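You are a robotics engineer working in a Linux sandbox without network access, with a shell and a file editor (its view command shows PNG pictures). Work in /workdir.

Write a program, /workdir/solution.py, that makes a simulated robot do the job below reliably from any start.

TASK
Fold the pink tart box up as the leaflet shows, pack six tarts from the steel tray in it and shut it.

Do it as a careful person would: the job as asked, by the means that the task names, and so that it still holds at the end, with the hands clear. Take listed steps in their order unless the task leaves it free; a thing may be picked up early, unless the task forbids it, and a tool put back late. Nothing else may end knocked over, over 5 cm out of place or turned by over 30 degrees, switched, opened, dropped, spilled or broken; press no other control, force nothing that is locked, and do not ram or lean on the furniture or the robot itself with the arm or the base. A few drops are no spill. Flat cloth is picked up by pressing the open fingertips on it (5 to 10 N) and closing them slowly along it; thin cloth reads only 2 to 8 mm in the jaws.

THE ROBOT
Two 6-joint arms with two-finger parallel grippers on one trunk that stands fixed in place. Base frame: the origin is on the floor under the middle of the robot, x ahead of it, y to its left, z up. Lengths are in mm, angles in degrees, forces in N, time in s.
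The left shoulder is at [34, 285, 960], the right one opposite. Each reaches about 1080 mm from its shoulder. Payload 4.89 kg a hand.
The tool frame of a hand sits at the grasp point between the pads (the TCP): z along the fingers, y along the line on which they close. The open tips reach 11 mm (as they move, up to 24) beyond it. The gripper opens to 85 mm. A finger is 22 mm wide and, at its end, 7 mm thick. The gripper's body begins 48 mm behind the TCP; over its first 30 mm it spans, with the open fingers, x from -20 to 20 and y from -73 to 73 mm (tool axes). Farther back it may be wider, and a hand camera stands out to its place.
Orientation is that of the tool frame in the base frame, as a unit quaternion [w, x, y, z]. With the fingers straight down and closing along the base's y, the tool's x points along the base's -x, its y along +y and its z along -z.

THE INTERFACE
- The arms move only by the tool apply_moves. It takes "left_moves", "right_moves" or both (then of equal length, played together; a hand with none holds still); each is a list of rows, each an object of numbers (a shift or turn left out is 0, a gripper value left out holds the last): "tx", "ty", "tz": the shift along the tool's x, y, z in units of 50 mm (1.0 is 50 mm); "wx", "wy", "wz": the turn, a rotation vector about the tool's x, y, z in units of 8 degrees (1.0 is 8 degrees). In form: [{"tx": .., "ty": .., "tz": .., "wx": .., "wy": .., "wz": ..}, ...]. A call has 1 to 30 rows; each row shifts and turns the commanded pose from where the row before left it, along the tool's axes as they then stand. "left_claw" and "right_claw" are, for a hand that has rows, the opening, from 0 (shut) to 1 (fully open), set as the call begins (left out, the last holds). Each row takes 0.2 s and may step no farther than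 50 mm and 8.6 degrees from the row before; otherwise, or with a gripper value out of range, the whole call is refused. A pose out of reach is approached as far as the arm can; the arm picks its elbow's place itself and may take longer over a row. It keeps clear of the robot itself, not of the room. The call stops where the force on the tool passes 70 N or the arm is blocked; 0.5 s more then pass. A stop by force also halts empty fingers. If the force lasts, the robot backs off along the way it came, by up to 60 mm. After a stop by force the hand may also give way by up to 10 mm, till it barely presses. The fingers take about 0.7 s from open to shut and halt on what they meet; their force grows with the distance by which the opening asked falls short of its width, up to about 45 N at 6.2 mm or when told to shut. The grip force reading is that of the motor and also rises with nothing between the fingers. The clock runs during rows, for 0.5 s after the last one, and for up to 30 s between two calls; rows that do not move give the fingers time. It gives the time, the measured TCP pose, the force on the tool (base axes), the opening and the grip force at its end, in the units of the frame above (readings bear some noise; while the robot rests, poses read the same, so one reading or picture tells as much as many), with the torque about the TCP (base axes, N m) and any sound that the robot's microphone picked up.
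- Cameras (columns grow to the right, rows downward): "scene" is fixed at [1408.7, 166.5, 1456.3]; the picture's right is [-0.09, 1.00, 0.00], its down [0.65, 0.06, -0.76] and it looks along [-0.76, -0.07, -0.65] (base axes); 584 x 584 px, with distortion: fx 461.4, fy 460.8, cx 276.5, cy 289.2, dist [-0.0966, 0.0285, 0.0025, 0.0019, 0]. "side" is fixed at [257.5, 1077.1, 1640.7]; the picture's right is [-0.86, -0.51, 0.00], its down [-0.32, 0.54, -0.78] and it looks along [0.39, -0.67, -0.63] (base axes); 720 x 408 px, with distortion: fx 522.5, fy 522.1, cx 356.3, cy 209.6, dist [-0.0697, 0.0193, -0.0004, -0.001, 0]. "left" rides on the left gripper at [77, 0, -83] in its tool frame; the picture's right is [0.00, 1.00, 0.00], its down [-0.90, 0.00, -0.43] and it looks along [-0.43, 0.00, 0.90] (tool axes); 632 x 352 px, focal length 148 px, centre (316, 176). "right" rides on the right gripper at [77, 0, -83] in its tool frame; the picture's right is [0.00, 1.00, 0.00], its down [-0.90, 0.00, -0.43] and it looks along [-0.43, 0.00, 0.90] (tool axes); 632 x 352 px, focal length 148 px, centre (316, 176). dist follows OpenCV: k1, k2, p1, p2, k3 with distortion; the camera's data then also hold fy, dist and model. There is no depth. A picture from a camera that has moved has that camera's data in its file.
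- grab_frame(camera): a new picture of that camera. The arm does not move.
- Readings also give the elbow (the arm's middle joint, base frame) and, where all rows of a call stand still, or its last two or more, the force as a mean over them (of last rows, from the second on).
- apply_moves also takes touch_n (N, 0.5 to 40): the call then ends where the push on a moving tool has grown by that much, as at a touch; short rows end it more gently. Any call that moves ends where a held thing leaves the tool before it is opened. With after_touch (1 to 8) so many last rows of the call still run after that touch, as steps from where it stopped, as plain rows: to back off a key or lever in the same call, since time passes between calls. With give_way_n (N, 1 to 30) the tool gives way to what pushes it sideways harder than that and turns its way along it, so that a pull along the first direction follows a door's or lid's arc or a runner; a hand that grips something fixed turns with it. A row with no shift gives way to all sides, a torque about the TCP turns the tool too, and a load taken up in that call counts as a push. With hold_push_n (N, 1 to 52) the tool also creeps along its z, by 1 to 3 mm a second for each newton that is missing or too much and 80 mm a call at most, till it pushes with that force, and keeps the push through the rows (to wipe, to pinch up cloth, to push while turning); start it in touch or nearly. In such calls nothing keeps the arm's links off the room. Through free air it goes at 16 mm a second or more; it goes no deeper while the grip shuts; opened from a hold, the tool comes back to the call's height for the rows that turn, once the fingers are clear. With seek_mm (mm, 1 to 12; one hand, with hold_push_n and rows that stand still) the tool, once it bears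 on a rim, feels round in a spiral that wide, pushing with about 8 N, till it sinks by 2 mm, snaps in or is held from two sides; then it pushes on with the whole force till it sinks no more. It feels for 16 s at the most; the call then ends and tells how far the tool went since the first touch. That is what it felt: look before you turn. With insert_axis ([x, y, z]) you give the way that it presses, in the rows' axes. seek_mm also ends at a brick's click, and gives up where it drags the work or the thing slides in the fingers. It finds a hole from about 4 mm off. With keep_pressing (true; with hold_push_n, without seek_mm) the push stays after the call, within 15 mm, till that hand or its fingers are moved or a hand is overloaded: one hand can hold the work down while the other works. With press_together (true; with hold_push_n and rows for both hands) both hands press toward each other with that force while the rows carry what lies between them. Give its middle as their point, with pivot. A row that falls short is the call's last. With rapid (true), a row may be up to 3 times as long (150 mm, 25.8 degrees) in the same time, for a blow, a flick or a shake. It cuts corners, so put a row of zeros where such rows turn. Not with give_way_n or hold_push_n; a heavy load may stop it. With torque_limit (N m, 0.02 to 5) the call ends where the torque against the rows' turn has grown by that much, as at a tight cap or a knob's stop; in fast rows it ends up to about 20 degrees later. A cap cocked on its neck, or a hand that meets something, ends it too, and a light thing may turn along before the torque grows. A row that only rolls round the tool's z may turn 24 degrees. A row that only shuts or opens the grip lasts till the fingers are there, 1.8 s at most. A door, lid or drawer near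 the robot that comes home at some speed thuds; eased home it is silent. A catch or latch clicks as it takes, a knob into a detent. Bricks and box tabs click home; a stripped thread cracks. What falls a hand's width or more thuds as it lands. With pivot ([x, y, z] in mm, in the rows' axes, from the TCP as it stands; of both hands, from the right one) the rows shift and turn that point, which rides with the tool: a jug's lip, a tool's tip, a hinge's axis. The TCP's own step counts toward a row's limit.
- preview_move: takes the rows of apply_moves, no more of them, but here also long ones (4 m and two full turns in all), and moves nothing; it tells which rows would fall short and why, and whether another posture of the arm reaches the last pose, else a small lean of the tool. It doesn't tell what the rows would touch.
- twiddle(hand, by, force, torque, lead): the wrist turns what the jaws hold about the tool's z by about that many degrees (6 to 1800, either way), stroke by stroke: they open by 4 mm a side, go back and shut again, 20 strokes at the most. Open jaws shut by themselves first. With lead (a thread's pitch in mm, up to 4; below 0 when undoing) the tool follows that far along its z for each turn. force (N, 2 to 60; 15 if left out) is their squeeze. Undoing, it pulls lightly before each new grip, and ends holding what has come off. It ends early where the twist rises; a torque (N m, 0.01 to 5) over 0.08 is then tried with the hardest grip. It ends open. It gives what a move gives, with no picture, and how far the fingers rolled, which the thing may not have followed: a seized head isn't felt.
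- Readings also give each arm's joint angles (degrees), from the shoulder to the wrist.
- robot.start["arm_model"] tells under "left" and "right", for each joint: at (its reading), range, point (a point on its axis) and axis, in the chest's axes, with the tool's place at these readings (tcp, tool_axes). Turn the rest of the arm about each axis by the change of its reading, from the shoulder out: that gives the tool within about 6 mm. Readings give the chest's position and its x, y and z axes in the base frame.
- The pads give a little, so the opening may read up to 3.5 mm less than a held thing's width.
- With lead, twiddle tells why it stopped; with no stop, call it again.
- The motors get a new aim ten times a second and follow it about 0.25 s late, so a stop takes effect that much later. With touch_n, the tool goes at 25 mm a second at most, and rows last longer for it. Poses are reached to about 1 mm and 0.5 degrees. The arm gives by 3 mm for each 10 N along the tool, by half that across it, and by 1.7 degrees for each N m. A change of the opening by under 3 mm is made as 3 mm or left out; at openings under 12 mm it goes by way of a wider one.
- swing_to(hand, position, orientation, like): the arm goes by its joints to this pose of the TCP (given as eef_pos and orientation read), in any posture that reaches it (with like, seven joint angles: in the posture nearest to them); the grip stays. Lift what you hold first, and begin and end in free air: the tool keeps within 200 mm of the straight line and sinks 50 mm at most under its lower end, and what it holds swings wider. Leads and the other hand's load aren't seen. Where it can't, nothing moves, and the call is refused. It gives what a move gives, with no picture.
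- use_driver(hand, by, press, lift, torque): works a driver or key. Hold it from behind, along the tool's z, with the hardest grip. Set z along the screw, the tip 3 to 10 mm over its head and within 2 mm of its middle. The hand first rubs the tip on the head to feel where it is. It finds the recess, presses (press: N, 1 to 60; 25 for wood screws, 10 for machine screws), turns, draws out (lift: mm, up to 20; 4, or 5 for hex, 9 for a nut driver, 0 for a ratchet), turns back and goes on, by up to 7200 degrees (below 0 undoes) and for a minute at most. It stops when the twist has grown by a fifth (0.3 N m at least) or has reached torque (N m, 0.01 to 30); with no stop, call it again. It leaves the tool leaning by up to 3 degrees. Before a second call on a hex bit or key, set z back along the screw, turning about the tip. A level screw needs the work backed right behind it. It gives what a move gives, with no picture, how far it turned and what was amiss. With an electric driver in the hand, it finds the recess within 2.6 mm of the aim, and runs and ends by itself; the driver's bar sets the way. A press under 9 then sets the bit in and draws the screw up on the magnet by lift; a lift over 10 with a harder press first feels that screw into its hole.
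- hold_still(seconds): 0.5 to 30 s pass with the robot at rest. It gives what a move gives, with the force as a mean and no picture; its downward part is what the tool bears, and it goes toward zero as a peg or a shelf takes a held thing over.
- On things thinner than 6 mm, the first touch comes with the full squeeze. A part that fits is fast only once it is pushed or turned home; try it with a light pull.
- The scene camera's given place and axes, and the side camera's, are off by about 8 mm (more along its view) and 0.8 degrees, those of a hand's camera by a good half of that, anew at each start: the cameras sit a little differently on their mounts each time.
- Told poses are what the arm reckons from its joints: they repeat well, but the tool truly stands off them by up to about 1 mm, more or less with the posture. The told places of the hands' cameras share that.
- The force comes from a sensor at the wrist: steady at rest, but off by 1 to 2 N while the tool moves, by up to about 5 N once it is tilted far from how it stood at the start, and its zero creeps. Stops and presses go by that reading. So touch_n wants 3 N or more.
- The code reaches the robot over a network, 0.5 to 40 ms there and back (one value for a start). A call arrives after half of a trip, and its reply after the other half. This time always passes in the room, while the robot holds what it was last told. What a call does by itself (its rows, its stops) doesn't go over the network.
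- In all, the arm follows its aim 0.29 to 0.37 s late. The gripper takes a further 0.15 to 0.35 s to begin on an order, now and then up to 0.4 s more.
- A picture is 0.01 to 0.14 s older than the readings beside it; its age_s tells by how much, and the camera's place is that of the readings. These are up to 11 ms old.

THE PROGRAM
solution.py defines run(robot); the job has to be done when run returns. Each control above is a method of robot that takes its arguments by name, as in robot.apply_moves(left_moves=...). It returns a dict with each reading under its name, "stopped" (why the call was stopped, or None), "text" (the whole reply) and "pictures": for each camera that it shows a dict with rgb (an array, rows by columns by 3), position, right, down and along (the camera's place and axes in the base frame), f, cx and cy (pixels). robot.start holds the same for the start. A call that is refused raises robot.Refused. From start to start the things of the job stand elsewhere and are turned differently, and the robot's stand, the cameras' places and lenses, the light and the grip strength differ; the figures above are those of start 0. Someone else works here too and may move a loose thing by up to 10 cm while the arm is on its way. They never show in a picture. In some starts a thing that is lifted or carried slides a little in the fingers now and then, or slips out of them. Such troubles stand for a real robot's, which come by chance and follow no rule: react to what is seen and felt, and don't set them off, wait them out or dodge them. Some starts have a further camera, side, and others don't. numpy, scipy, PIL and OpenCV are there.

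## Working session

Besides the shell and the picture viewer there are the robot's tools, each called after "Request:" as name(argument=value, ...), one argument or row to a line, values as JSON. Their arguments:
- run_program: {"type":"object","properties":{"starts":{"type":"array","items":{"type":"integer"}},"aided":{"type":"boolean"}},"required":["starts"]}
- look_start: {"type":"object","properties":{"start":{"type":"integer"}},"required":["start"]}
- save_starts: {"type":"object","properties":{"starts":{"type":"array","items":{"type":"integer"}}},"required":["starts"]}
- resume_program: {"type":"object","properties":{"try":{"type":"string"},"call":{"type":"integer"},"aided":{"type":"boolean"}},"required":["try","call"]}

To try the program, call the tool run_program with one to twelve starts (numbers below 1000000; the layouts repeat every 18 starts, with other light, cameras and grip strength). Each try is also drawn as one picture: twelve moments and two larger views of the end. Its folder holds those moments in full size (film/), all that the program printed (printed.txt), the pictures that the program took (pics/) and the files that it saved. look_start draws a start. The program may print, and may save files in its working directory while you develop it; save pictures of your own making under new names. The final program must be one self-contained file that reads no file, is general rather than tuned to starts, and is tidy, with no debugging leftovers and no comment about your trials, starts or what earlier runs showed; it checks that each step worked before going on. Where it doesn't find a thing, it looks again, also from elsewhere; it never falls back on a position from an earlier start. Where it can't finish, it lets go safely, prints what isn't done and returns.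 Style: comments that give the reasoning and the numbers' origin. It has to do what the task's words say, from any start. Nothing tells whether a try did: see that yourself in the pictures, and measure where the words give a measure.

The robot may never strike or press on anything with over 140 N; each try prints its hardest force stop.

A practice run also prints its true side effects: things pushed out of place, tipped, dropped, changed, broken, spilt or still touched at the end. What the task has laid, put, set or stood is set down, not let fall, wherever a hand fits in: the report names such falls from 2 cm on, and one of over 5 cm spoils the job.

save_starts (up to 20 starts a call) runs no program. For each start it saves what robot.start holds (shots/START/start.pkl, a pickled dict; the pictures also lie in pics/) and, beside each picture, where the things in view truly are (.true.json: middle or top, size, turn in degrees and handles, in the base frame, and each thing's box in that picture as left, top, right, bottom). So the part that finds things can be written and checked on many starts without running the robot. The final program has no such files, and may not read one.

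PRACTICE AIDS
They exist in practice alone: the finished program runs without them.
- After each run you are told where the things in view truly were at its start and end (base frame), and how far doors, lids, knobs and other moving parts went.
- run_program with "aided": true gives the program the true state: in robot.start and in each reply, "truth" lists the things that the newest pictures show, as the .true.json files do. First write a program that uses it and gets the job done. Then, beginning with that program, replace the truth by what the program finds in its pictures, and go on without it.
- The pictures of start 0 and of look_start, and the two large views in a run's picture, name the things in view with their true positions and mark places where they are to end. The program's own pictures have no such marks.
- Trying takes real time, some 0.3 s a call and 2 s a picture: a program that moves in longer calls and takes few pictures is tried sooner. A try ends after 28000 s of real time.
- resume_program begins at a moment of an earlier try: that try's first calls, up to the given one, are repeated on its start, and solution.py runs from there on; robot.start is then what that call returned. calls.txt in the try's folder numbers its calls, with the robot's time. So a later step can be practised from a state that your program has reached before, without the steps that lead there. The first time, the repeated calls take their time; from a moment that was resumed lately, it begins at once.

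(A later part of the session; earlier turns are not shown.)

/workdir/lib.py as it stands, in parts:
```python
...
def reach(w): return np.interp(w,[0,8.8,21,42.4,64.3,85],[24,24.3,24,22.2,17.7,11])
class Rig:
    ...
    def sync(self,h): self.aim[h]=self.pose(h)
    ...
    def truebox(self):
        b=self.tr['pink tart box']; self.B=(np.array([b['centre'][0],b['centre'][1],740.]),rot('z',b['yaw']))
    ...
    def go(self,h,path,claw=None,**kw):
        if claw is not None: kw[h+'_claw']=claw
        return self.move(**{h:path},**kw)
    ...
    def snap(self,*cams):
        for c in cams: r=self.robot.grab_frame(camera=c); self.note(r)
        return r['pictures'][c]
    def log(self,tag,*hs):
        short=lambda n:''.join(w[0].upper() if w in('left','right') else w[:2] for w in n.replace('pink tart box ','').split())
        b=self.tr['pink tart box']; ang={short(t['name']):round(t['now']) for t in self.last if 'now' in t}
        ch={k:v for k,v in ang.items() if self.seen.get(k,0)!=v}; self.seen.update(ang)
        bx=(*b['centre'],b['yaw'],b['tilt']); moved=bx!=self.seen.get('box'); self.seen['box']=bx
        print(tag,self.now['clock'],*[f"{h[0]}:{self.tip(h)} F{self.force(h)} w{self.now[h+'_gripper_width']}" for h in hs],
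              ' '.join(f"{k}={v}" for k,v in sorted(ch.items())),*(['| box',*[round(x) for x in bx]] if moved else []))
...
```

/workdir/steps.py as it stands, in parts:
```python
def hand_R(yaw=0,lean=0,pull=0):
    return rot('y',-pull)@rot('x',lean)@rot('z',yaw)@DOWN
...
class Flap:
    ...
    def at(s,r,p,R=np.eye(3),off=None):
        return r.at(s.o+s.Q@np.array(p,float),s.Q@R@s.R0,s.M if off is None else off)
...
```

Request:
run_program(
  starts=[5],
  aided=true,
)

```text
start 5: the program ran to its end; ended at 170 s after 92 calls; force stops 0; side effects: tart box is still touched; picture: runs/026_start5/film.png
truly, at the start (base frame, mm): pink tart box middle [710.0, 94.0, 741.0], turned -4.0 degrees; tart middle [726.0, -172.0, 754.0], turned -43.0 degrees; pink tart box inside top [710.0, 96.0, 742.0], turned -4.0 degrees; tart middle [807.0, -250.0, 754.0], turned 26.0 degrees; tart middle [649.0, -254.0, 754.0], turned -66.0 degrees; tart middle [804.0, -170.0, 754.0], turned 3.0 degrees; tart middle [647.0, -174.0, 754.0], turned -89.0 degrees; tart middle [728.0, -252.0, 754.0], turned -20.0 degrees; pink tart box left back ear middle [590.0, 204.0, 741.0], turned to 0.0 degrees (shut 90.0, open 0.0); pink tart box left side middle [583.0, 103.0, 741.0], turned to 0.0 degrees (shut 90.0, open 0.0); pink tart box back wall middle [717.0, 196.0, 741.0], turned to -0.0 degrees (shut 90.0, open 0.0); pink tart box left lid wing middle [607.0, 305.0, 741.0], turned to 0.0 degrees (shut 90.0, open 0.0); pink tart box lid middle [724.0, 293.0, 741.0], turned to 0.0 degrees (shut 90.0, open 0.0); pink tart box left front ear middle [576.0, 1.0, 741.0], turned to -0.0 degrees (shut 90.0, open 0.0); pink tart box front wall middle [703.0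, -8.0, 741.0], turned to -0.0 degrees (shut 90.0, open 0.0); pink tart box lid flap middle [730.0, 386.0, 741.0], turned to 0.0 degrees (shut 90.0, open 0.0)
truly, at the end (base frame, mm): pink tart box middle [670.0, 136.0, 741.0], turned -4.0 degrees; tart middle [726.0, -172.0, 754.0], turned -43.0 degrees; pink tart box inside top [670.0, 137.0, 742.0], turned -4.0 degrees; tart middle [807.0, -250.0, 754.0], turned 26.0 degrees; tart middle [649.0, -254.0, 754.0], turned -66.0 degrees; tart middle [804.0, -170.0, 754.0], turned 3.0 degrees; tart middle [647.0, -174.0, 754.0], turned -89.0 degrees; tart middle [728.0, -252.0, 754.0], turned -20.0 degrees; pink tart box back wall middle [678.0, 237.0, 741.0], turned to 0.0 degrees (shut 90.0, open 0.0); pink tart box inner wall middle [663.0, 53.0, 800.0], turned to 40.2 degrees (shut 90.0, open 0.0); pink tart box left back ear middle [602.0, 214.0, 768.0], turned to 89.7 degrees (shut 90.0, open 0.0); pink tart box right back ear middle [751.0, 203.0, 770.0], turned to 87.7 degrees (shut 90.0, open 0.0); pink tart box wall top middle [661.0, 29.0, 785.0], turned to 60.6 degrees (shut 90.0, open 0.0); pink tart box front wall middle [663.0, 44.0, 762.0], turned to 51.2 degrees (shut 90.0, open 0.0); pink tart box left side middle [568.0, 144.0, 768.0], turned to 87.9 degrees (shut 90.0, open 0.0); pink tart box right side middle [773.0, 128.0, 767.0], turned to 84.0 degrees (shut 90.0, open 0.0)
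truly, parts that move: pink tart box left back ear turns from 90 (shut) to 0 (open) degrees: 0 at the start, -79.8 to 166.4 on the way, 89.7 at the end; pink tart box left side turns from 90 (shut) to 0 (open) degrees: 0 at the start, 0 to 163.7 on the way, 87.9 at the end; pink tart box back wall turns from 90 (shut) to 0 (open) degrees: -0 at the start, -0.1 to -0 on the way, 0 at the end; pink tart box left lid wing turns from 90 (shut) to 0 (open) degrees: 0 at the start, 0 to 0 on the way, 0 at the end; pink tart box lid turns from 90 (shut) to 0 (open) degrees: 0 at the start, 0 to 0 on the way, 0 at the end; pink tart box left front ear turns from 90 (shut) to 0 (open) degrees: -0 at the start, -79.5 to 166.6 on the way, 89.6 at the end; pink tart box front wall turns from 90 (shut) to 0 (open) degrees: -0 at the start, -0.1 to 90.1 on the way, 51.2 at the end; pink tart box lid flap turns from 90 (shut) to 0 (open) degrees: 0 at the start, 0 to 0 on the way, 0 at the end
81.1 l:[-85.1 -47.1  16.3] F[-0.2 -0.5 -0.3] w44.3 Lfrea=134 Lsi=88
ear3 84.8 l:[-97.6 -45.2  16.2] F[-0.1 -0.7  0.8] w12.1 Lfrea=167 Lsi=89
ear4 86.3 l:[-97.3 -44.7 100.6] F[ 0.1  0.3 -0.2] w12.1 Lfrea=90 Lsi=88
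ear0 91.0 l:[ 107.1 -116.7   14.1] F[ 0.4 -0.5 -0.2] w0.0 Rfrea=13 Rsi=90
ear2 94.1 l:[ 83.8 -45.5  14.4] F[-0.6 -0.5  0.4] w44.0 Rfrea=135 Rsi=86
ear3 97.8 l:[ 96.7 -43.3  14.6] F[-0.2 -0.7 -0.1] w12.4 Rfrea=166 Rsi=89
ear4 99.3 l:[ 97.  -43.   98.5] F[-0.6 -0.4  0.1] w12.4 Rfrea=91 Rsi=84
pin 109.4 l:[ -0.1 -89.6   5.6] F[-7.4 -2.  36.2] w0.0  | box 667 134 741 -4 0
push 114.7 r:[  -1.4 -197.3   -0.1] F[ -2.  -12.7   3.4] w30.1  | box 668 135 741 -4 0
lifted 118.8 r:[   0.2 -185.    32. ] F[-0.1 -6.3  2.4] w30.1 inwa=15 wato=25
peak 121.9 r:[  -0.5 -110.8   23.4] F[ 1.5 -1.2  2.6] w30.1 inwa=28 wato=120
free 123.9 r:[  -0.2 -175.2   78.7] F[0.5 0.4 0.3] w30.1 inwa=14 wato=60
pin 129.2 l:[ 0.2 34.9  5.7] F[-7.6 -3.  37. ] w0.0 wato=59
push 135.3 r:[  -0.8 -141.4   -0.4] F[ -2.  -11.5   3.2] w30.1 wato=86 | box 669 135 741 -4 0
lifted 139.3 r:[   0.6 -129.2   29.6] F[ 1.  -5.4  1.8] w30.1 frwa=37 wato=65 | box 669 136 741 -4 0
up 141.0 r:[ -0.6 -90.   39.9] F[ 0.7 -2.7  1.5] w30.1 frwa=87 wato=60
free 143.3 r:[  -0.6 -142.    99.1] F[0.3 0.4 0.4] w30.1 frwa=41
ri0 147.4 r:[   0.4 -124.8   26.1] F[-0.5 -0.1  0.9] w0.0 
ri1 149.5 r:[  0.6 -84.5  41.9] F[-0.8 -2.4 -0.6] w0.0 frwa=83
ri2 151.2 r:[  0.6 -83.   46.2] F[-0.3 -1.4  2.6] w22.0 frwa=85
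ri3 152.5 r:[ -0.2 -69.8  60.3] F[-1.1 -2.1  0. ] w44.3 frwa=82 inwa=13
ri50 153.6 r:[  0.4 -62.7  58.5] F[ 0.6 -2.8  0.3] w44.3 frwa=87 | box 670 136 741 -4 0
ri35 154.7 r:[  0.3 -59.2  54.3] F[-1.2 -1.5  0.7] w44.3 Rfrea=92 wato=61
ri20 155.8 r:[ -0.  -56.4  49.1] F[ 1.2 -1.1  0.9] w44.3 Rfrea=93 frwa=88 inwa=18 wato=71
ri8 156.9 r:[  0.5 -55.7  43.8] F[ 0.8 -0.4  2.5] w44.0 Lfrea=92 Rfrea=94 frwa=89 inwa=19 wato=82
ri0 157.8 r:[  0.3 -55.9  37.1] F[-0.1 -0.8  2.3] w44.0 Lfrea=91 Rfrea=91 inwa=20 wato=93
ri32 160.0 r:[  0.2 -60.8  28.2] F[-0.7  0.8  4.4] w32.9 Lfrea=90 Rfrea=90 frwa=90 inwa=34 wato=99
!! STOP 162.2 stopped in row 4 (right hand): the held thing left the tool; the commanded pose is now the measured one
ri20 162.2 r:[  0.4 -66.9  23.9] F[-0.6  1.3  2.2] w20.5 inwa=57
ri12 164.5 r:[  0.5 -68.7  23.3] F[-1.6  9.3 10.4] w17.7 frwa=89 inwa=64 wato=97
ri0 166.2 r:[  0.3 -69.2  23.2] F[-2.9  8.3 10.7] w16.7 inwa=72 wato=92
out 170.1 r:[ -0.5 -73.4 109.9] F[0.5 0.5 0.4] w40.0 frwa=51 inwa=40 wato=61
```

```bash
cd /workdir; ls; cat lib.py
```

```text
__pycache__
e.py
geo.py
kin.py
lay.py
lib.py
mk.sh
mont.py
pics
runs
shots
solution.py
start0
steps.py
tl.sh
v
import numpy as np, cv2, time
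from scipy.spatial.transform import Rotation as Rot
np.set_printoptions(precision=1,suppress=True,linewidth=200)
DOWN=np.diag([-1.,1,-1])
HANDS=('left','right')
def rot(ax,deg):
    v={'x':[1,0,0],'y':[0,1,0],'z':[0,0,1]}[ax] if isinstance(ax,str) else ax
    return Rot.from_rotvec(np.radians(deg)*np.array(v,float)/np.linalg.norm(v)).as_matrix()
def quat_R(q): return Rot.from_quat([q[1],q[2],q[3],q[0]]).as_matrix()
def sind(a): return np.sin(np.radians(a))
def cosd(a): return np.cos(np.radians(a))
def reach(w): return np.interp(w,[0,8.8,21,42.4,64.3,85],[24,24.3,24,22.2,17.7,11])
class Rig:
    quiet=False; seen={}
    def __init__(self,robot):
        self.robot=robot; self.now=robot.start; self.aim={}
        for h in HANDS: self.sync(h)
        self.B=(np.zeros(3),np.eye(3)); self.tr={}
        self.note(robot.start)
    def note(self,r):
        for t in r.get('truth',[]): self.tr[t['name'].replace('pink tart box ','')]=t
        self.last=r.get('truth',[])
    def pose(self,h): return np.array(self.now[h+'_eef_pos']),quat_R(self.now[h+'_orientation'])
    def sync(self,h): self.aim[h]=self.pose(h)
    def force(self,h): return self.B[1].T@np.array(self.now[h+'_contact_force'])
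    def truebox(self):
        b=self.tr['pink tart box']; self.B=(np.array([b['centre'][0],b['centre'][1],740.]),rot('z',b['yaw']))
    def at(self,p,R,off=(0,0,24)):
        o,Q=self.B; return o+Q@(np.array(p,float)-R@np.array(off,float)),Q@R
    def tip(self,h,off=(0,0,24)):
        p,R=self.pose(h); o,Q=self.B; return Q.T@(p+R@np.array(off,float)-o)
    def move(self,left=None,right=None,step=40,turn=8,wait=0,**kw):
        paths={h:(w if isinstance(w,list) else [w]) for h,w in (('left',left),('right',right)) if w is not None}
        n=max(map(len,paths.values()))
        rows={h:[] for h in paths}; ends={h:[] for h in paths}; cur={h:self.aim[h] for h in paths}
        for k in range(n):
            tgt={h:w[min(k,len(w)-1)] for h,w in paths.items()}
            rv={h:Rot.from_matrix(cur[h][1].T@tgt[h][1]).as_rotvec() for h in paths}
            m=max(1,int(np.ceil(max(max(np.linalg.norm(tgt[h][0]-cur[h][0])/step,np.degrees(np.linalg.norm(rv[h]))/turn) for h in paths)-1e-6)))
            for h in paths:
                p,R=cur[h]; d=(tgt[h][0]-p)/m
                for j in range(m):
                    t=R.T@d/50; w=np.degrees(rv[h])/m/8
                    rows[h].append(dict(zip(('tx','ty','tz','wx','wy','wz'),map(float,np.r_[t,w]))))
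                    R=R@Rot.from_rotvec(rv[h]/m).as_matrix(); p=p+d; ends[h].append((p,R))
                cur[h]=(p,R)
        for h in paths: rows[h]+=[{}]*wait; ends[h]+=[cur[h]]*wait
        total=len(next(iter(rows.values())))
        for k in range(0,total,30):
            self.now=self.robot.apply_moves(**{h+'_moves':rows[h][k:k+30] for h in paths},**kw); self.note(self.now)
            msg=self.now['text'].split('clock')[0].strip()
            if self.now['stopped'] and 'touch_n' not in kw: print('!! STOP',self.now['clock'],self.now['stopped'])
            for ln in self.now['text'].split('\n'):
                if any(w in ln.lower() for w in('sound','heard','click','thud')): print('~~',self.now['clock'],ln[:200])
            if msg and 'as much as was asked' not in msg: print('!!',self.now['clock'],msg[:300])
            if self.now['stopped'] or 'stopped' in msg:
                for h in paths: self.sync(h)
                return False
            for h in paths:
                self.aim[h]=ends[h][k:k+30][-1]
                e=np.linalg.norm(self.aim[h][0]-self.pose(h)[0])
                if e>4 and not self.quiet and 'hold_push_n' not in kw and np.linalg.norm(self.force(h))<4: print('!! short',h,self.now['clock'],round(e,1))
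        return True
    def go(self,h,path,claw=None,**kw):
        if claw is not None: kw[h+'_claw']=claw
        return self.move(**{h:path},**kw)
    def shift(self,h,d,**kw):
        p,R=self.aim[h]; return self.go(h,(p+self.B[1]@np.array(d,float),R),**kw)
    def snap(self,*cams):
        for c in cams: r=self.robot.grab_frame(camera=c); self.note(r)
        return r['pictures'][c]
    def log(self,tag,*hs):
        short=lambda n:''.join(w[0].upper() if w in('left','right') else w[:2] for w in n.replace('pink tart box ','').split())
        b=self.tr['pink tart box']; ang={short(t['name']):round(t['now']) for t in self.last if 'now' in t}
        ch={k:v for k,v in ang.items() if self.seen.get(k,0)!=v}; self.seen.update(ang)
        bx=(*b['centre'],b['yaw'],b['tilt']); moved=bx!=self.seen.get('box'); self.seen['box']=bx
        print(tag,self.now['clock'],*[f"{h[0]}:{self.tip(h)} F{self.force(h)} w{self.now[h+'_gripper_width']}" for h in hs],
              ' '.join(f"{k}={v}" for k,v in sorted(ch.items())),*(['| box',*[round(x) for x in bx]] if moved else []))
    def push(self,h,d,n,path=None,**kw):
        ax=list(map(float,self.aim[h][1].T@self.B[1]@np.array(d,float)))
        return self.go(h,path or self.aim[h],hold_push_n=n,insert_axis=ax,**kw)
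    def leave(self,h,d,**kw):
        self.sync(h); self.quiet=True; self.shift(h,d,**kw); self.quiet=False; self.sync(h)
```

```bash
cd /workdir; cat steps.py; cat e.py; cat mk.sh tl.sh; ls runs; ls runs/026_start5 runs/026_start5/pics; cat runs/026_start5/calls.txt | tail -30
```

```text
def hand_R(yaw=0,lean=0,pull=0):
    return rot('y',-pull)@rot('x',lean)@rot('z',yaw)@DOWN
def cur(r,h,off):
    p,Rw=r.aim[h]; return r.B[1].T@(p+Rw@np.array(off,float)-r.B[0])
def low_corner(R):
    pts=[np.array([a,b,24.]) for a in (-11,11) for b in (-7,7)]
    z=np.array([(R@p)[2] for p in pts]); return np.mean([p for p,q in zip(pts,z) if q<z.min()+.1],0)
def pin_pose(r,xy,R,z): return r.at([*xy,z],R,low_corner(R))
def pin(r,h,xy,R,n=40):
    r.go(h,pin_pose(r,xy,R,6),claw=0)
    r.push(h,[0,0,-1],n,wait=3,keep_pressing=True); r.log('pin',h)
def unpin(r,h,up=45): r.leave(h,[0,0,up],step=15)
def drag(r,h,d,yaw=0,at=(0,0),R=None):
    R=hand_R(0) if R is None else R
    off=(0,0,11)
    r.go(h,[r.at([*at,60],R,off),r.at([*at,6],R,off)],claw=1)
    r.push(h,[0,0,-1],10,wait=2)
    r.push(h,[0,0,-1],10,r.at([at[0]+d[0],at[1]+d[1],6],rot('z',yaw)@R,off),step=6,turn=2); r.log('drag',h)
    r.leave(h,[0,0,50]); r.truebox()
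class Flap:
    def __init__(s,hinge,heading,L,leads=False):
        s.o=np.array([*hinge,0.]); s.Q=rot('z',heading); s.L=L; s.sg=-1 if leads else 1
        s.R0=rot('z',180 if leads else 0)@DOWN; s.w=30
        s.A=np.array([-11*s.sg,22*s.sg,reach(30)]); s.M=s.A*[1,0,1]
    def at(s,r,p,R=np.eye(3),off=None):
        return r.at(s.o+s.Q@np.array(p,float),s.Q@R@s.R0,s.M if off is None else off)
    def cur(s,r,h,off): return s.Q.T@(cur(r,h,off)-s.o)
    def over(s,r,z=90): return s.at(r,[-s.L-5,22,z],rot('z',-3),s.A)
def lift(r,h,f,N=14,gap=5):
    R=rot('z',-3); e=f.Q[:,0]; L=f.L
    r.go(h,f.at(r,[-L-gap,22,4],R,f.A),claw=30/85)
    r.shift(h,[0,0,-6],step=2,touch_n=3)
    r.shift(h,e*(gap-1)+[0,0,-.5],step=6)
    r.push(h,e,N,wait=1,keep_pressing=True); r.log('push',h)
    a0=f.cur(r,h,f.A); W=44
    path=[f.at(r,a0+[0,0,W*sind(a)+.15*a],rot('x',a)@R,f.A) for a in (1,2,3.5,5,7)]
    a1=a0+[0,0,W*sind(7)+1.05]
    path+=[f.at(r,a1-[max(0,W*sind(y)),0,0],rot('x',7)@rot('z',y),f.A) for y in (-1,1,3)]
    p0,Rw=path[-1]
    path+=[(p0+r.B[1]@f.Q@np.array([L*(cosd(7)-cosd(a)),0,L*(sind(a)-sind(7))]),Rw) for a in (9,12,15,18,22,26,30,34,38)]
    r.push(h,e,N,path); r.log('lifted',h); r.sync(h)
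    p,Rw=r.aim[h]; r.aim[h]=(p-r.B[1]@e*(r.force(h)@e)/3,Rw)
def on_face(r,f,a,s): return f.at(r,[-s*cosd(a)-sind(a),0,1+s*sind(a)-cosd(a)])
def fold_side(r,h,f,peak=168):
    r.go(h,[f.at(r,[-33,0,32]),f.at(r,[-20,0,38])]+[on_face(r,f,a,44) for a in (90,110,130,145,157)]+[f.at(r,[43,0,8]),f.at(r,[43,0,1])],step=14,wait=1); r.log('peak',h)
    r.go(h,[on_face(r,f,a,43) for a in (160,140,115,90)]+[f.at(r,[-10,0,55]),f.at(r,[-10,0,100])],step=22); r.sync(h); r.log('free',h)
def fold_ear(r,h,sx,sy,R):
    z=16
    P=lambda x,y,z=z: r.at([sx*x,sy*y,z],R)
    r.go(h,[P(152,88,95),P(152,88),P(140,102),P(124,114),P(108,117)],claw=0,step=25); r.log('ear0',h)
    r.go(h,[P(105,117)]*3+[P(100,100),P(96,84),P(86,60),P(84,46)],claw=44/85,step=9); r.log('ear2',h)
    r.go(h,[P(91,44)]*2,claw=26/85)
    r.go(h,[P(97,44)]*3,claw=13/85); r.log('ear3',h)
    r.go(h,[P(97,44,40),P(97,44,100)],step=25); r.sync(h); r.log('ear4',h)
def fold_flat(r,h,f,z=16,d=34):
    r.go(h,[f.at(r,[-22,0,22]),f.at(r,[0,0,22]),f.at(r,[20,0,20]),f.at(r,[d,0,z])],step=10,wait=2); r.log('peak',h)
    r.go(h,[f.at(r,[15,0,26]),f.at(r,[-10,0,36]),f.at(r,[-30,0,50]),f.at(r,[-35,0,100])],step=20); r.sync(h); r.log('free',h)
def lift_long(r,h,f,N=11):
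    R=rot('z',-3); e=f.Q[:,0]; L=f.L
    r.go(h,f.at(r,[-L-5,22,4],R,f.A),claw=30/85)
    r.shift(h,[0,0,-6],step=2,touch_n=3)
    r.shift(h,e*4+[0,0,-.5],step=4)
    r.push(h,e,N,wait=1,keep_pressing=True); r.log('push',h)
    a0=f.cur(r,h,f.A); W=44
    path=[f.at(r,a0+[0,0,W*sind(a)+.15*a],rot('x',a)@R,f.A) for a in (1,2,3.5,5,7,9,11)]
    a1=a0+[0,0,W*sind(11)+1.65]
    path+=[f.at(r,a1-[max(0,W*sind(y)),0,0],rot('x',11)@rot('z',y),f.A) for y in (-1,1,3)]
    p0,Rw=path[-1]
    path+=[(p0+r.B[1]@f.Q@np.array([L*(cosd(5)-cosd(a)),0,L*(sind(a)-sind(5))]),Rw) for a in (7,9,11,13)]
    r.push(h,e,N,path); r.log('lifted',h); r.sync(h)
    p,Rw=r.aim[h]; r.aim[h]=(p-r.B[1]@e*(r.force(h)@e)/3,Rw)
def pre_crease(r,h):
    f=Flap((0,-128.2),90,58)
    lift(r,h,f)
    r.go(h,[f.at(r,[d,0,z]) for d,z in ((-30,32),(-12,36),(0,38),(14,35),(24,28),(28,24))],step=10,wait=1); r.log('peak',h)
    r.go(h,[f.at(r,[15,0,34]),f.at(r,[-10,0,42]),f.at(r,[-30,0,50]),f.at(r,[-35,0,80])],step=20); r.sync(h); r.log('free',h)
def front_wall(r,h):
    f=Flap((0,-75.6),90,54)
    r.go(h,f.at(r,[-85,22,70],rot('z',-3),f.A))
    lift(r,h,f,gap=28)
    r.go(h,[f.at(r,p) for p in ([-35,0,33],[-20,0,38],[-3,0,40])],step=12); r.log('up',h)
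    r.go(h,[f.at(r,[-10,0,42]),f.at(r,[-45,0,45]),f.at(r,[-55,0,100])],step=15); r.sync(h); r.log('free',h)
def roll_in(r,h):
    def O(y,z,lean,w): return r.at([0,y,z],hand_R(0,lean),(0,-w/2,reach(w)))
    r.go(h,[O(-150,90,30,0),O(-150,50,62,0),O(-125,26,62,0)],claw=0); r.log('ri0',h)
    r.go(h,[O(-108,28,62,0),O(-95,37,62,0),O(-84,42,62,0)],step=8); r.log('ri1',h)
    W=44
    r.go(h,[O(-88,36,62,22)]*2,claw=22/85); r.log('ri2',h)
    r.go(h,[O(-81,42,62,W)]*3,claw=W/85); r.log('ri3',h)
    for y,z,l in ((-78,43,50),(-78,43,35),(-78,43,20),(-78,42,8),(-78,39,0)):
        ok=r.go(h,O(y,z,l,W),step=10,touch_n=12); r.log(f'ri{l}',h)
        if not ok: r.snap('side',h); return
    ok=r.go(h,[O(-78,37,0,32),O(-78,27,0,32)],claw=32/85,step=5,touch_n=12); r.log('ri32',h)
    if not ok: r.snap('side',h); return
    r.go(h,[O(-78,22,0,20)]*3,claw=20/85,step=5); r.log('ri20',h)
    C=lambda z:r.at([0,-72.8,z],hand_R(0))
    r.go(h,[C(18)]*4,claw=12/85,step=5); r.log('ri12',h)
    r.go(h,[C(18)]*5,claw=0,step=5); r.log('ri0',h)
    r.snap('side',h)
    r.go(h,[C(18)]*4+[C(110)],claw=40/85,step=20); r.sync(h); r.log('out',h)
def run(robot):
    r=Rig(robot); r.truebox()
    R=hand_R(0)
    r.move(left=r.at([-160,150,200],R),right=r.at([0,-20,120],R),left_claw=30/85,right_claw=1)
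    drag(r,'right',(-55,45),3)
    near=Flap((-101,30),0,53); far=Flap((101,30),180,53,True)
    Rp=hand_R(0,40)
    r.move(left=near.over(r),right=pin_pose(r,(0,-50),Rp,50),right_claw=0)
    pin(r,'right',(0,-50),Rp)
    lift(r,'left',near); fold_side(r,'left',near); r.truebox()
    r.go('left',[r.at([-100,100,120],R),r.at([100,100,120],R),far.over(r,110)])
    lift(r,'left',far); fold_side(r,'left',far); r.truebox()
    Re=hand_R(-90)
    fold_ear(r,'left',1,1,Re); fold_ear(r,'left',-1,1,Re)
    unpin(r,'right'); r.go('right',pin_pose(r,(0,-112),hand_R(0,45),25)); pin(r,'right',(0,-112),hand_R(0,45),30); r.truebox()
    fold_ear(r,'left',-1,-1,Re)
    r.go('left',[r.at([-100,-20,130],Re),r.at([100,-20,130],Re)])
    fold_ear(r,'left',1,-1,Re)
    r.go('left',r.at([60,20,130],Re))
    unpin(r,'right'); r.truebox()
    inner=Flap((0,-128.2),90,58)
    Rl=hand_R(0,-45)
    r.move(left=pin_pose(r,(0,-20),Rl,110),right=inner.over(r,60),right_claw=30/85)
    r.go('left',pin_pose(r,(0,-84),Rl,30),claw=0)
    pin(r,'left',(0,-84),Rl)
    pre_crease(r,'right')
    unpin(r,'left',60); r.go('left',pin_pose(r,(0,40),Rl,30)); pin(r,'left',(0,40),Rl,40); r.truebox()
    front_wall(r,'right'); r.snap('side'); r.truebox()
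    roll_in(r,'right'); r.snap('side','right')
cd /workdir; cat lib.py steps.py ${1:-e.py} > solution.py; python3 -m py_compile solution.py
cd /workdir; d=$(ls -d runs/* | tail -1); cut -c1-${1:-200} $d/printed.txt
002_start7
003_start0
004_start0
005_start9
006_start9
007_start9
008_start9
009_start9
010_start9
011_start9
012_start9
013_start9
014_start9
015_start9
016_start9
017_start5
018_start5
019_start5
020_start5
021_start5
022_start5
023_start5
024_start5
025_start5
026_start5
runs/026_start5:
calls.txt
film
film.png
pics
printed.txt
solution.py

runs/026_start5/pics:
000_left.json
000_left.png
000_right.json
000_right.png
000_scene.json
000_scene.png
000_side.json
000_side.png
096_side.json
096_side.png
113_side.json
113_side.png
114_right.json
114_right.png
116_side.json
116_side.png
117_right.json
117_right.png
63 126.9 s apply_moves
64 127.8 s apply_moves
65 129.2 s apply_moves
66 130.1 s apply_moves
67 131.2 s apply_moves
68 132.5 s apply_moves
69 134.2 s apply_moves
70 135.3 s apply_moves
71 139.3 s apply_moves
72 141.0 s apply_moves
73 143.3 s apply_moves
74 143.3 s grab_frame
75 147.4 s apply_moves
76 149.5 s apply_moves
77 151.2 s apply_moves
78 152.5 s apply_moves
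79 153.6 s apply_moves
80 154.7 s apply_moves
81 155.8 s apply_moves
82 156.9 s apply_moves
83 157.8 s apply_moves
84 160.0 s apply_moves
85 162.2 s apply_moves
86 164.5 s apply_moves
87 166.2 s apply_moves
88 166.2 s grab_frame
89 166.2 s grab_frame
90 170.1 s apply_moves
91 170.1 s grab_frame
92 170.1 s grab_frame
```

```bash
cd /workdir; tail -32 runs/026_start5/printed.txt | cut -c1-220
```

```text
ear2 81.1 l:[-85.1 -47.1  16.3] F[-0.2 -0.5 -0.3] w44.3 Lfrea=134 Lsi=88
ear3 84.8 l:[-97.6 -45.2  16.2] F[-0.1 -0.7  0.8] w12.1 Lfrea=167 Lsi=89
ear4 86.3 l:[-97.3 -44.7 100.6] F[ 0.1  0.3 -0.2] w12.1 Lfrea=90 Lsi=88
ear0 91.0 l:[ 107.1 -116.7   14.1] F[ 0.4 -0.5 -0.2] w0.0 Rfrea=13 Rsi=90
ear2 94.1 l:[ 83.8 -45.5  14.4] F[-0.6 -0.5  0.4] w44.0 Rfrea=135 Rsi=86
ear3 97.8 l:[ 96.7 -43.3  14.6] F[-0.2 -0.7 -0.1] w12.4 Rfrea=166 Rsi=89
ear4 99.3 l:[ 97.  -43.   98.5] F[-0.6 -0.4  0.1] w12.4 Rfrea=91 Rsi=84
pin 109.4 l:[ -0.1 -89.6   5.6] F[-7.4 -2.  36.2] w0.0  | box 667 134 741 -4 0
push 114.7 r:[  -1.4 -197.3   -0.1] F[ -2.  -12.7   3.4] w30.1  | box 668 135 741 -4 0
lifted 118.8 r:[   0.2 -185.    32. ] F[-0.1 -6.3  2.4] w30.1 inwa=15 wato=25
peak 121.9 r:[  -0.5 -110.8   23.4] F[ 1.5 -1.2  2.6] w30.1 inwa=28 wato=120
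free 123.9 r:[  -0.2 -175.2   78.7] F[0.5 0.4 0.3] w30.1 inwa=14 wato=60
pin 129.2 l:[ 0.2 34.9  5.7] F[-7.6 -3.  37. ] w0.0 wato=59
push 135.3 r:[  -0.8 -141.4   -0.4] F[ -2.  -11.5   3.2] w30.1 wato=86 | box 669 135 741 -4 0
lifted 139.3 r:[   0.6 -129.2   29.6] F[ 1.  -5.4  1.8] w30.1 frwa=37 wato=65 | box 669 136 741 -4 0
up 141.0 r:[ -0.6 -90.   39.9] F[ 0.7 -2.7  1.5] w30.1 frwa=87 wato=60
free 143.3 r:[  -0.6 -142.    99.1] F[0.3 0.4 0.4] w30.1 frwa=41
ri0 147.4 r:[   0.4 -124.8   26.1] F[-0.5 -0.1  0.9] w0.0 
ri1 149.5 r:[  0.6 -84.5  41.9] F[-0.8 -2.4 -0.6] w0.0 frwa=83
ri2 151.2 r:[  0.6 -83.   46.2] F[-0.3 -1.4  2.6] w22.0 frwa=85
ri3 152.5 r:[ -0.2 -69.8  60.3] F[-1.1 -2.1  0. ] w44.3 frwa=82 inwa=13
ri50 153.6 r:[  0.4 -62.7  58.5] F[ 0.6 -2.8  0.3] w44.3 frwa=87 | box 670 136 741 -4 0
ri35 154.7 r:[  0.3 -59.2  54.3] F[-1.2 -1.5  0.7] w44.3 Rfrea=92 wato=61
ri20 155.8 r:[ -0.  -56.4  49.1] F[ 1.2 -1.1  0.9] w44.3 Rfrea=93 frwa=88 inwa=18 wato=71
ri8 156.9 r:[  0.5 -55.7  43.8] F[ 0.8 -0.4  2.5] w44.0 Lfrea=92 Rfrea=94 frwa=89 inwa=19 wato=82
ri0 157.8 r:[  0.3 -55.9  37.1] F[-0.1 -0.8  2.3] w44.0 Lfrea=91 Rfrea=91 inwa=20 wato=93
ri32 160.0 r:[  0.2 -60.8  28.2] F[-0.7  0.8  4.4] w32.9 Lfrea=90 Rfrea=90 frwa=90 inwa=34 wato=99
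!! STOP 162.2 stopped in row 4 (right hand): the held thing left the tool; the commanded pose is now the measured one
ri20 162.2 r:[  0.4 -66.9  23.9] F[-0.6  1.3  2.2] w20.5 inwa=57
ri12 164.5 r:[  0.5 -68.7  23.3] F[-1.6  9.3 10.4] w17.7 frwa=89 inwa=64 wato=97
ri0 166.2 r:[  0.3 -69.2  23.2] F[-2.9  8.3 10.7] w16.7 inwa=72 wato=92
out 170.1 r:[ -0.5 -73.4 109.9] F[0.5 0.5 0.4] w40.0 frwa=51 inwa=40 wato=61
```

View /workdir/runs/026_start5/pics/113_side.png

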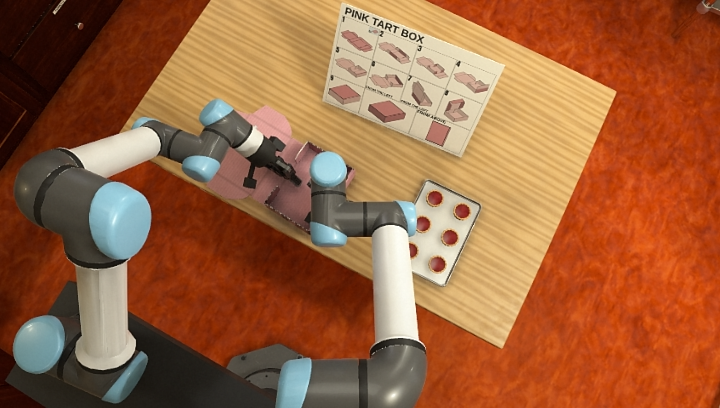

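View /workdir/runs/026_start5/pics/114_right.png

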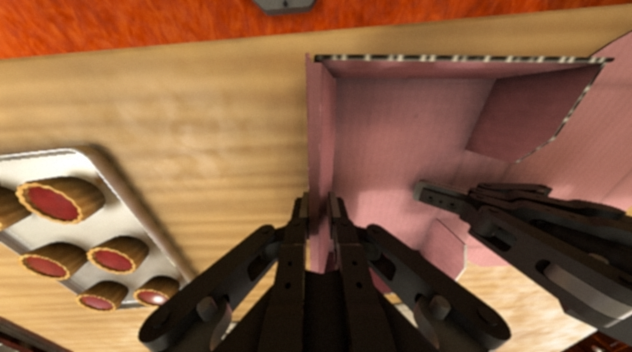

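```bash
cd /workdir; cp e.py e_full1.py; cat > e.py <<'EOF'
def run(robot):
    r=Rig(robot); r.truebox(); h='right'
    def O(y,z,lean,w): return r.at([0,y,z],hand_R(0,lean),(0,-w/2,reach(w)))
    r.log('st',h)
    for z in (20,13,7):
        r.go(h,O(-78,z,0,32),step=5); r.log(f'z{z}',h)
    r.go(h,[O(-78,7,0,24)]*3,claw=24/85,step=5); r.log('w24',h)
    C=lambda z:r.at([0,-72.8,z],hand_R(0))
    r.go(h,[C(7)]*4,claw=16/85,step=5); r.log('w16',h)
    r.go(h,[C(7)]*5,claw=0,step=5); r.log('w0',h); print(r.now['text'][:600])
    r.go(h,[C(7)]*5,claw=0,step=5); r.log('w0',h)
    r.snap(h)
    r.go(h,[C(7)]*4+[C(110)],claw=30/85,step=20); r.sync(h); r.log('out',h)
    r.snap(h)
EOF
sh mk.sh
```

```text
(no output)
```

Request:
resume_program(
  try="026_start5",
  call=84,
  aided=true,
)

```text
start 5: the program ran to its end; ended at 173 s after 10 calls; force stops 0; side effects: tart box is still touched; picture: runs/027_start5/film.png
truly, at the start (base frame, mm): pink tart box middle [710.0, 94.0, 741.0], turned -4.0 degrees; tart middle [726.0, -172.0, 754.0], turned -43.0 degrees; pink tart box inside top [710.0, 96.0, 742.0], turned -4.0 degrees; tart middle [807.0, -250.0, 754.0], turned 26.0 degrees; tart middle [649.0, -254.0, 754.0], turned -66.0 degrees; tart middle [804.0, -170.0, 754.0], turned 3.0 degrees; tart middle [647.0, -174.0, 754.0], turned -89.0 degrees; tart middle [728.0, -252.0, 754.0], turned -20.0 degrees; pink tart box left back ear middle [590.0, 204.0, 741.0], turned to 0.0 degrees (shut 90.0, open 0.0); pink tart box left side middle [583.0, 103.0, 741.0], turned to 0.0 degrees (shut 90.0, open 0.0); pink tart box back wall middle [717.0, 196.0, 741.0], turned to -0.0 degrees (shut 90.0, open 0.0); pink tart box left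 lid wing middle [607.0, 305.0, 741.0], turned to 0.0 degrees (shut 90.0, open 0.0); pink tart box lid middle [724.0, 293.0, 741.0], turned to 0.0 degrees (shut 90.0, open 0.0); pink tart box left front ear middle [576.0, 1.0, 741.0], turned to -0.0 degrees (shut 90.0, open 0.0); pink tart box front wall middle [703.0, -8.0, 741.0], turned to -0.0 degrees (shut 90.0, open 0.0); pink tart box lid flap middle [730.0, 386.0, 741.0], turned to 0.0 degrees (shut 90.0, open 0.0)
truly, at the end (base frame, mm): pink tart box middle [670.0, 136.0, 741.0], turned -4.0 degrees; tart middle [726.0, -172.0, 754.0], turned -43.0 degrees; pink tart box inside top [670.0, 137.0, 742.0], turned -4.0 degrees; tart middle [807.0, -250.0, 754.0], turned 26.0 degrees; tart middle [649.0, -254.0, 754.0], turned -66.0 degrees; tart middle [804.0, -170.0, 754.0], turned 3.0 degrees; tart middle [647.0, -174.0, 754.0], turned -89.0 degrees; tart middle [728.0, -252.0, 754.0], turned -20.0 degrees; pink tart box back wall middle [678.0, 237.0, 741.0], turned to 0.0 degrees (shut 90.0, open 0.0); pink tart box left back ear middle [603.0, 214.0, 768.0], turned to 89.7 degrees (shut 90.0, open 0.0); pink tart box right back ear middle [748.0, 204.0, 768.0], turned to 87.7 degrees (shut 90.0, open 0.0); pink tart box wall top middle [664.0, 63.0, 794.0], turned to 83.1 degrees (shut 90.0, open 0.0); pink tart box inner wall middle [664.0, 66.0, 769.0], turned to 96.1 degrees (shut 90.0, open 0.0); pink tart box front wall middle [664.0, 60.0, 768.0], turned to 89.5 degrees (shut 90.0, open 0.0); pink tart box left side middle [569.0, 144.0, 768.0], turned to 89.4 degrees (shut 90.0, open 0.0); pink tart box right side middle [771.0, 128.0, 768.0], turned to 88.9 degrees (shut 90.0, open 0.0)
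truly, parts that move: pink tart box left back ear turns from 90 (shut) to 0 (open) degrees: 0 at the start, -79.8 to 166.4 on the way, 89.7 at the end; pink tart box left side turns from 90 (shut) to 0 (open) degrees: 0 at the start, 0 to 163.7 on the way, 89.4 at the end; pink tart box back wall turns from 90 (shut) to 0 (open) degrees: -0 at the start, -0.1 to -0 on the way, 0 at the end; pink tart box left lid wing turns from 90 (shut) to 0 (open) degrees: 0 at the start, 0 to 0 on the way, 0 at the end; pink tart box lid turns from 90 (shut) to 0 (open) degrees: 0 at the start, 0 to 0 on the way, 0 at the end; pink tart box left front ear turns from 90 (shut) to 0 (open) degrees: -0 at the start, -79.5 to 166.6 on the way, 89.6 at the end; pink tart box front wall turns from 90 (shut) to 0 (open) degrees: -0 at the start, -0.1 to 90.4 on the way, 89.5 at the end; pink tart box lid flap turns from 90 (shut) to 0 (open) degrees: 0 at the start, 0 to 0 on the way, 0 at the end
st 160.0 r:[ -0.8 -61.1  28.3] F[-0.7  0.8  4.4] w32.9 Lbaea=90 Lfrea=90 Rbaea=88 Rfrea=90 frwa=90 inwa=34 wato=99 | box 670 136 741 -4 0
z20 161.1 r:[  0.6 -62.1  18.5] F[-0.1  2.1  4. ] w32.9 inwa=44 wato=100
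z13 162.1 r:[  0.2 -62.   11.4] F[0.2 1.7 2.9] w32.9 inwa=49
z7 163.2 r:[ -0.3 -61.9   4.6] F[0.2 2.  1.7] w32.9 inwa=52
w24 164.5 r:[ -0.3 -65.1   3.3] F[1.1 5.3 0.7] w24.5 frwa=89 inwa=63 wato=98
!! STOP 166.6 stopped in row 5 (right hand): the held thing left the tool; the commanded pose is now the measured one
w16 166.6 r:[  0.1 -73.8   5.4] F[-0.   0.6  0.6] w15.5 frwa=90 inwa=108 wato=71
w0 168.2 r:[  0.1 -73.5   5.5] F[2.1 1.3 0.5] w8.1 inwa=107 wato=73
clock: 168.2
left_eef_pos: [672.8, 187.9, 762.4]
left_orientation: [-0.012, 0.032, 0.921, -0.389]
left_contact_force: [-3.2, -2.1, 38.0]
left_mean force: [-3.78, -1.53, 38.7]
left_still pressing with: 40
left_ft_torque: [-0.06, 0.18, 0.04]
left_gripper_width: 0.0
left_gripper_force: 31.2
left_joint angles: [-7.0, 43.0, 0.0, 102.0, 134.2, 45.2, -15.4]
left_elbow: [348.9, 448.0, 1271.0]
right_eef_pos: [665.0, 62.7, 769.5]
right_orientation: [0.0, 0.038, 0.999, -0.001]
right_contact_force: [2.2, 1.1, 0.5]
right_mean force: [3.49, 1.18, 0.57]
right_ft_torque: [-0.14, -0.61, -0.22]
right_gripper_wi
w0 169.9 r:[  0.3 -73.5   5.4] F[ 0.6 -2.1  0.3] w8.1 wato=74
out 173.2 r:[ -0.1 -73.3 110.1] F[0.2 0.2 0.1] w30.4 Lsi=89 Rsi=89 inwa=96 wato=83
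```

```bash
cd /workdir; ls runs/027_start5/pics; cat runs/027_start5/calls.txt | tail -12
```

```text
118_right.json
118_right.png
120_right.json
120_right.png
83 157.8 s apply_moves
84 160.0 s apply_moves
85 161.1 s apply_moves
86 162.1 s apply_moves
87 163.2 s apply_moves
88 164.5 s apply_moves
89 166.6 s apply_moves
90 168.2 s apply_moves
91 169.9 s apply_moves
92 169.9 s grab_frame
93 173.2 s apply_moves
94 173.2 s grab_frame
```

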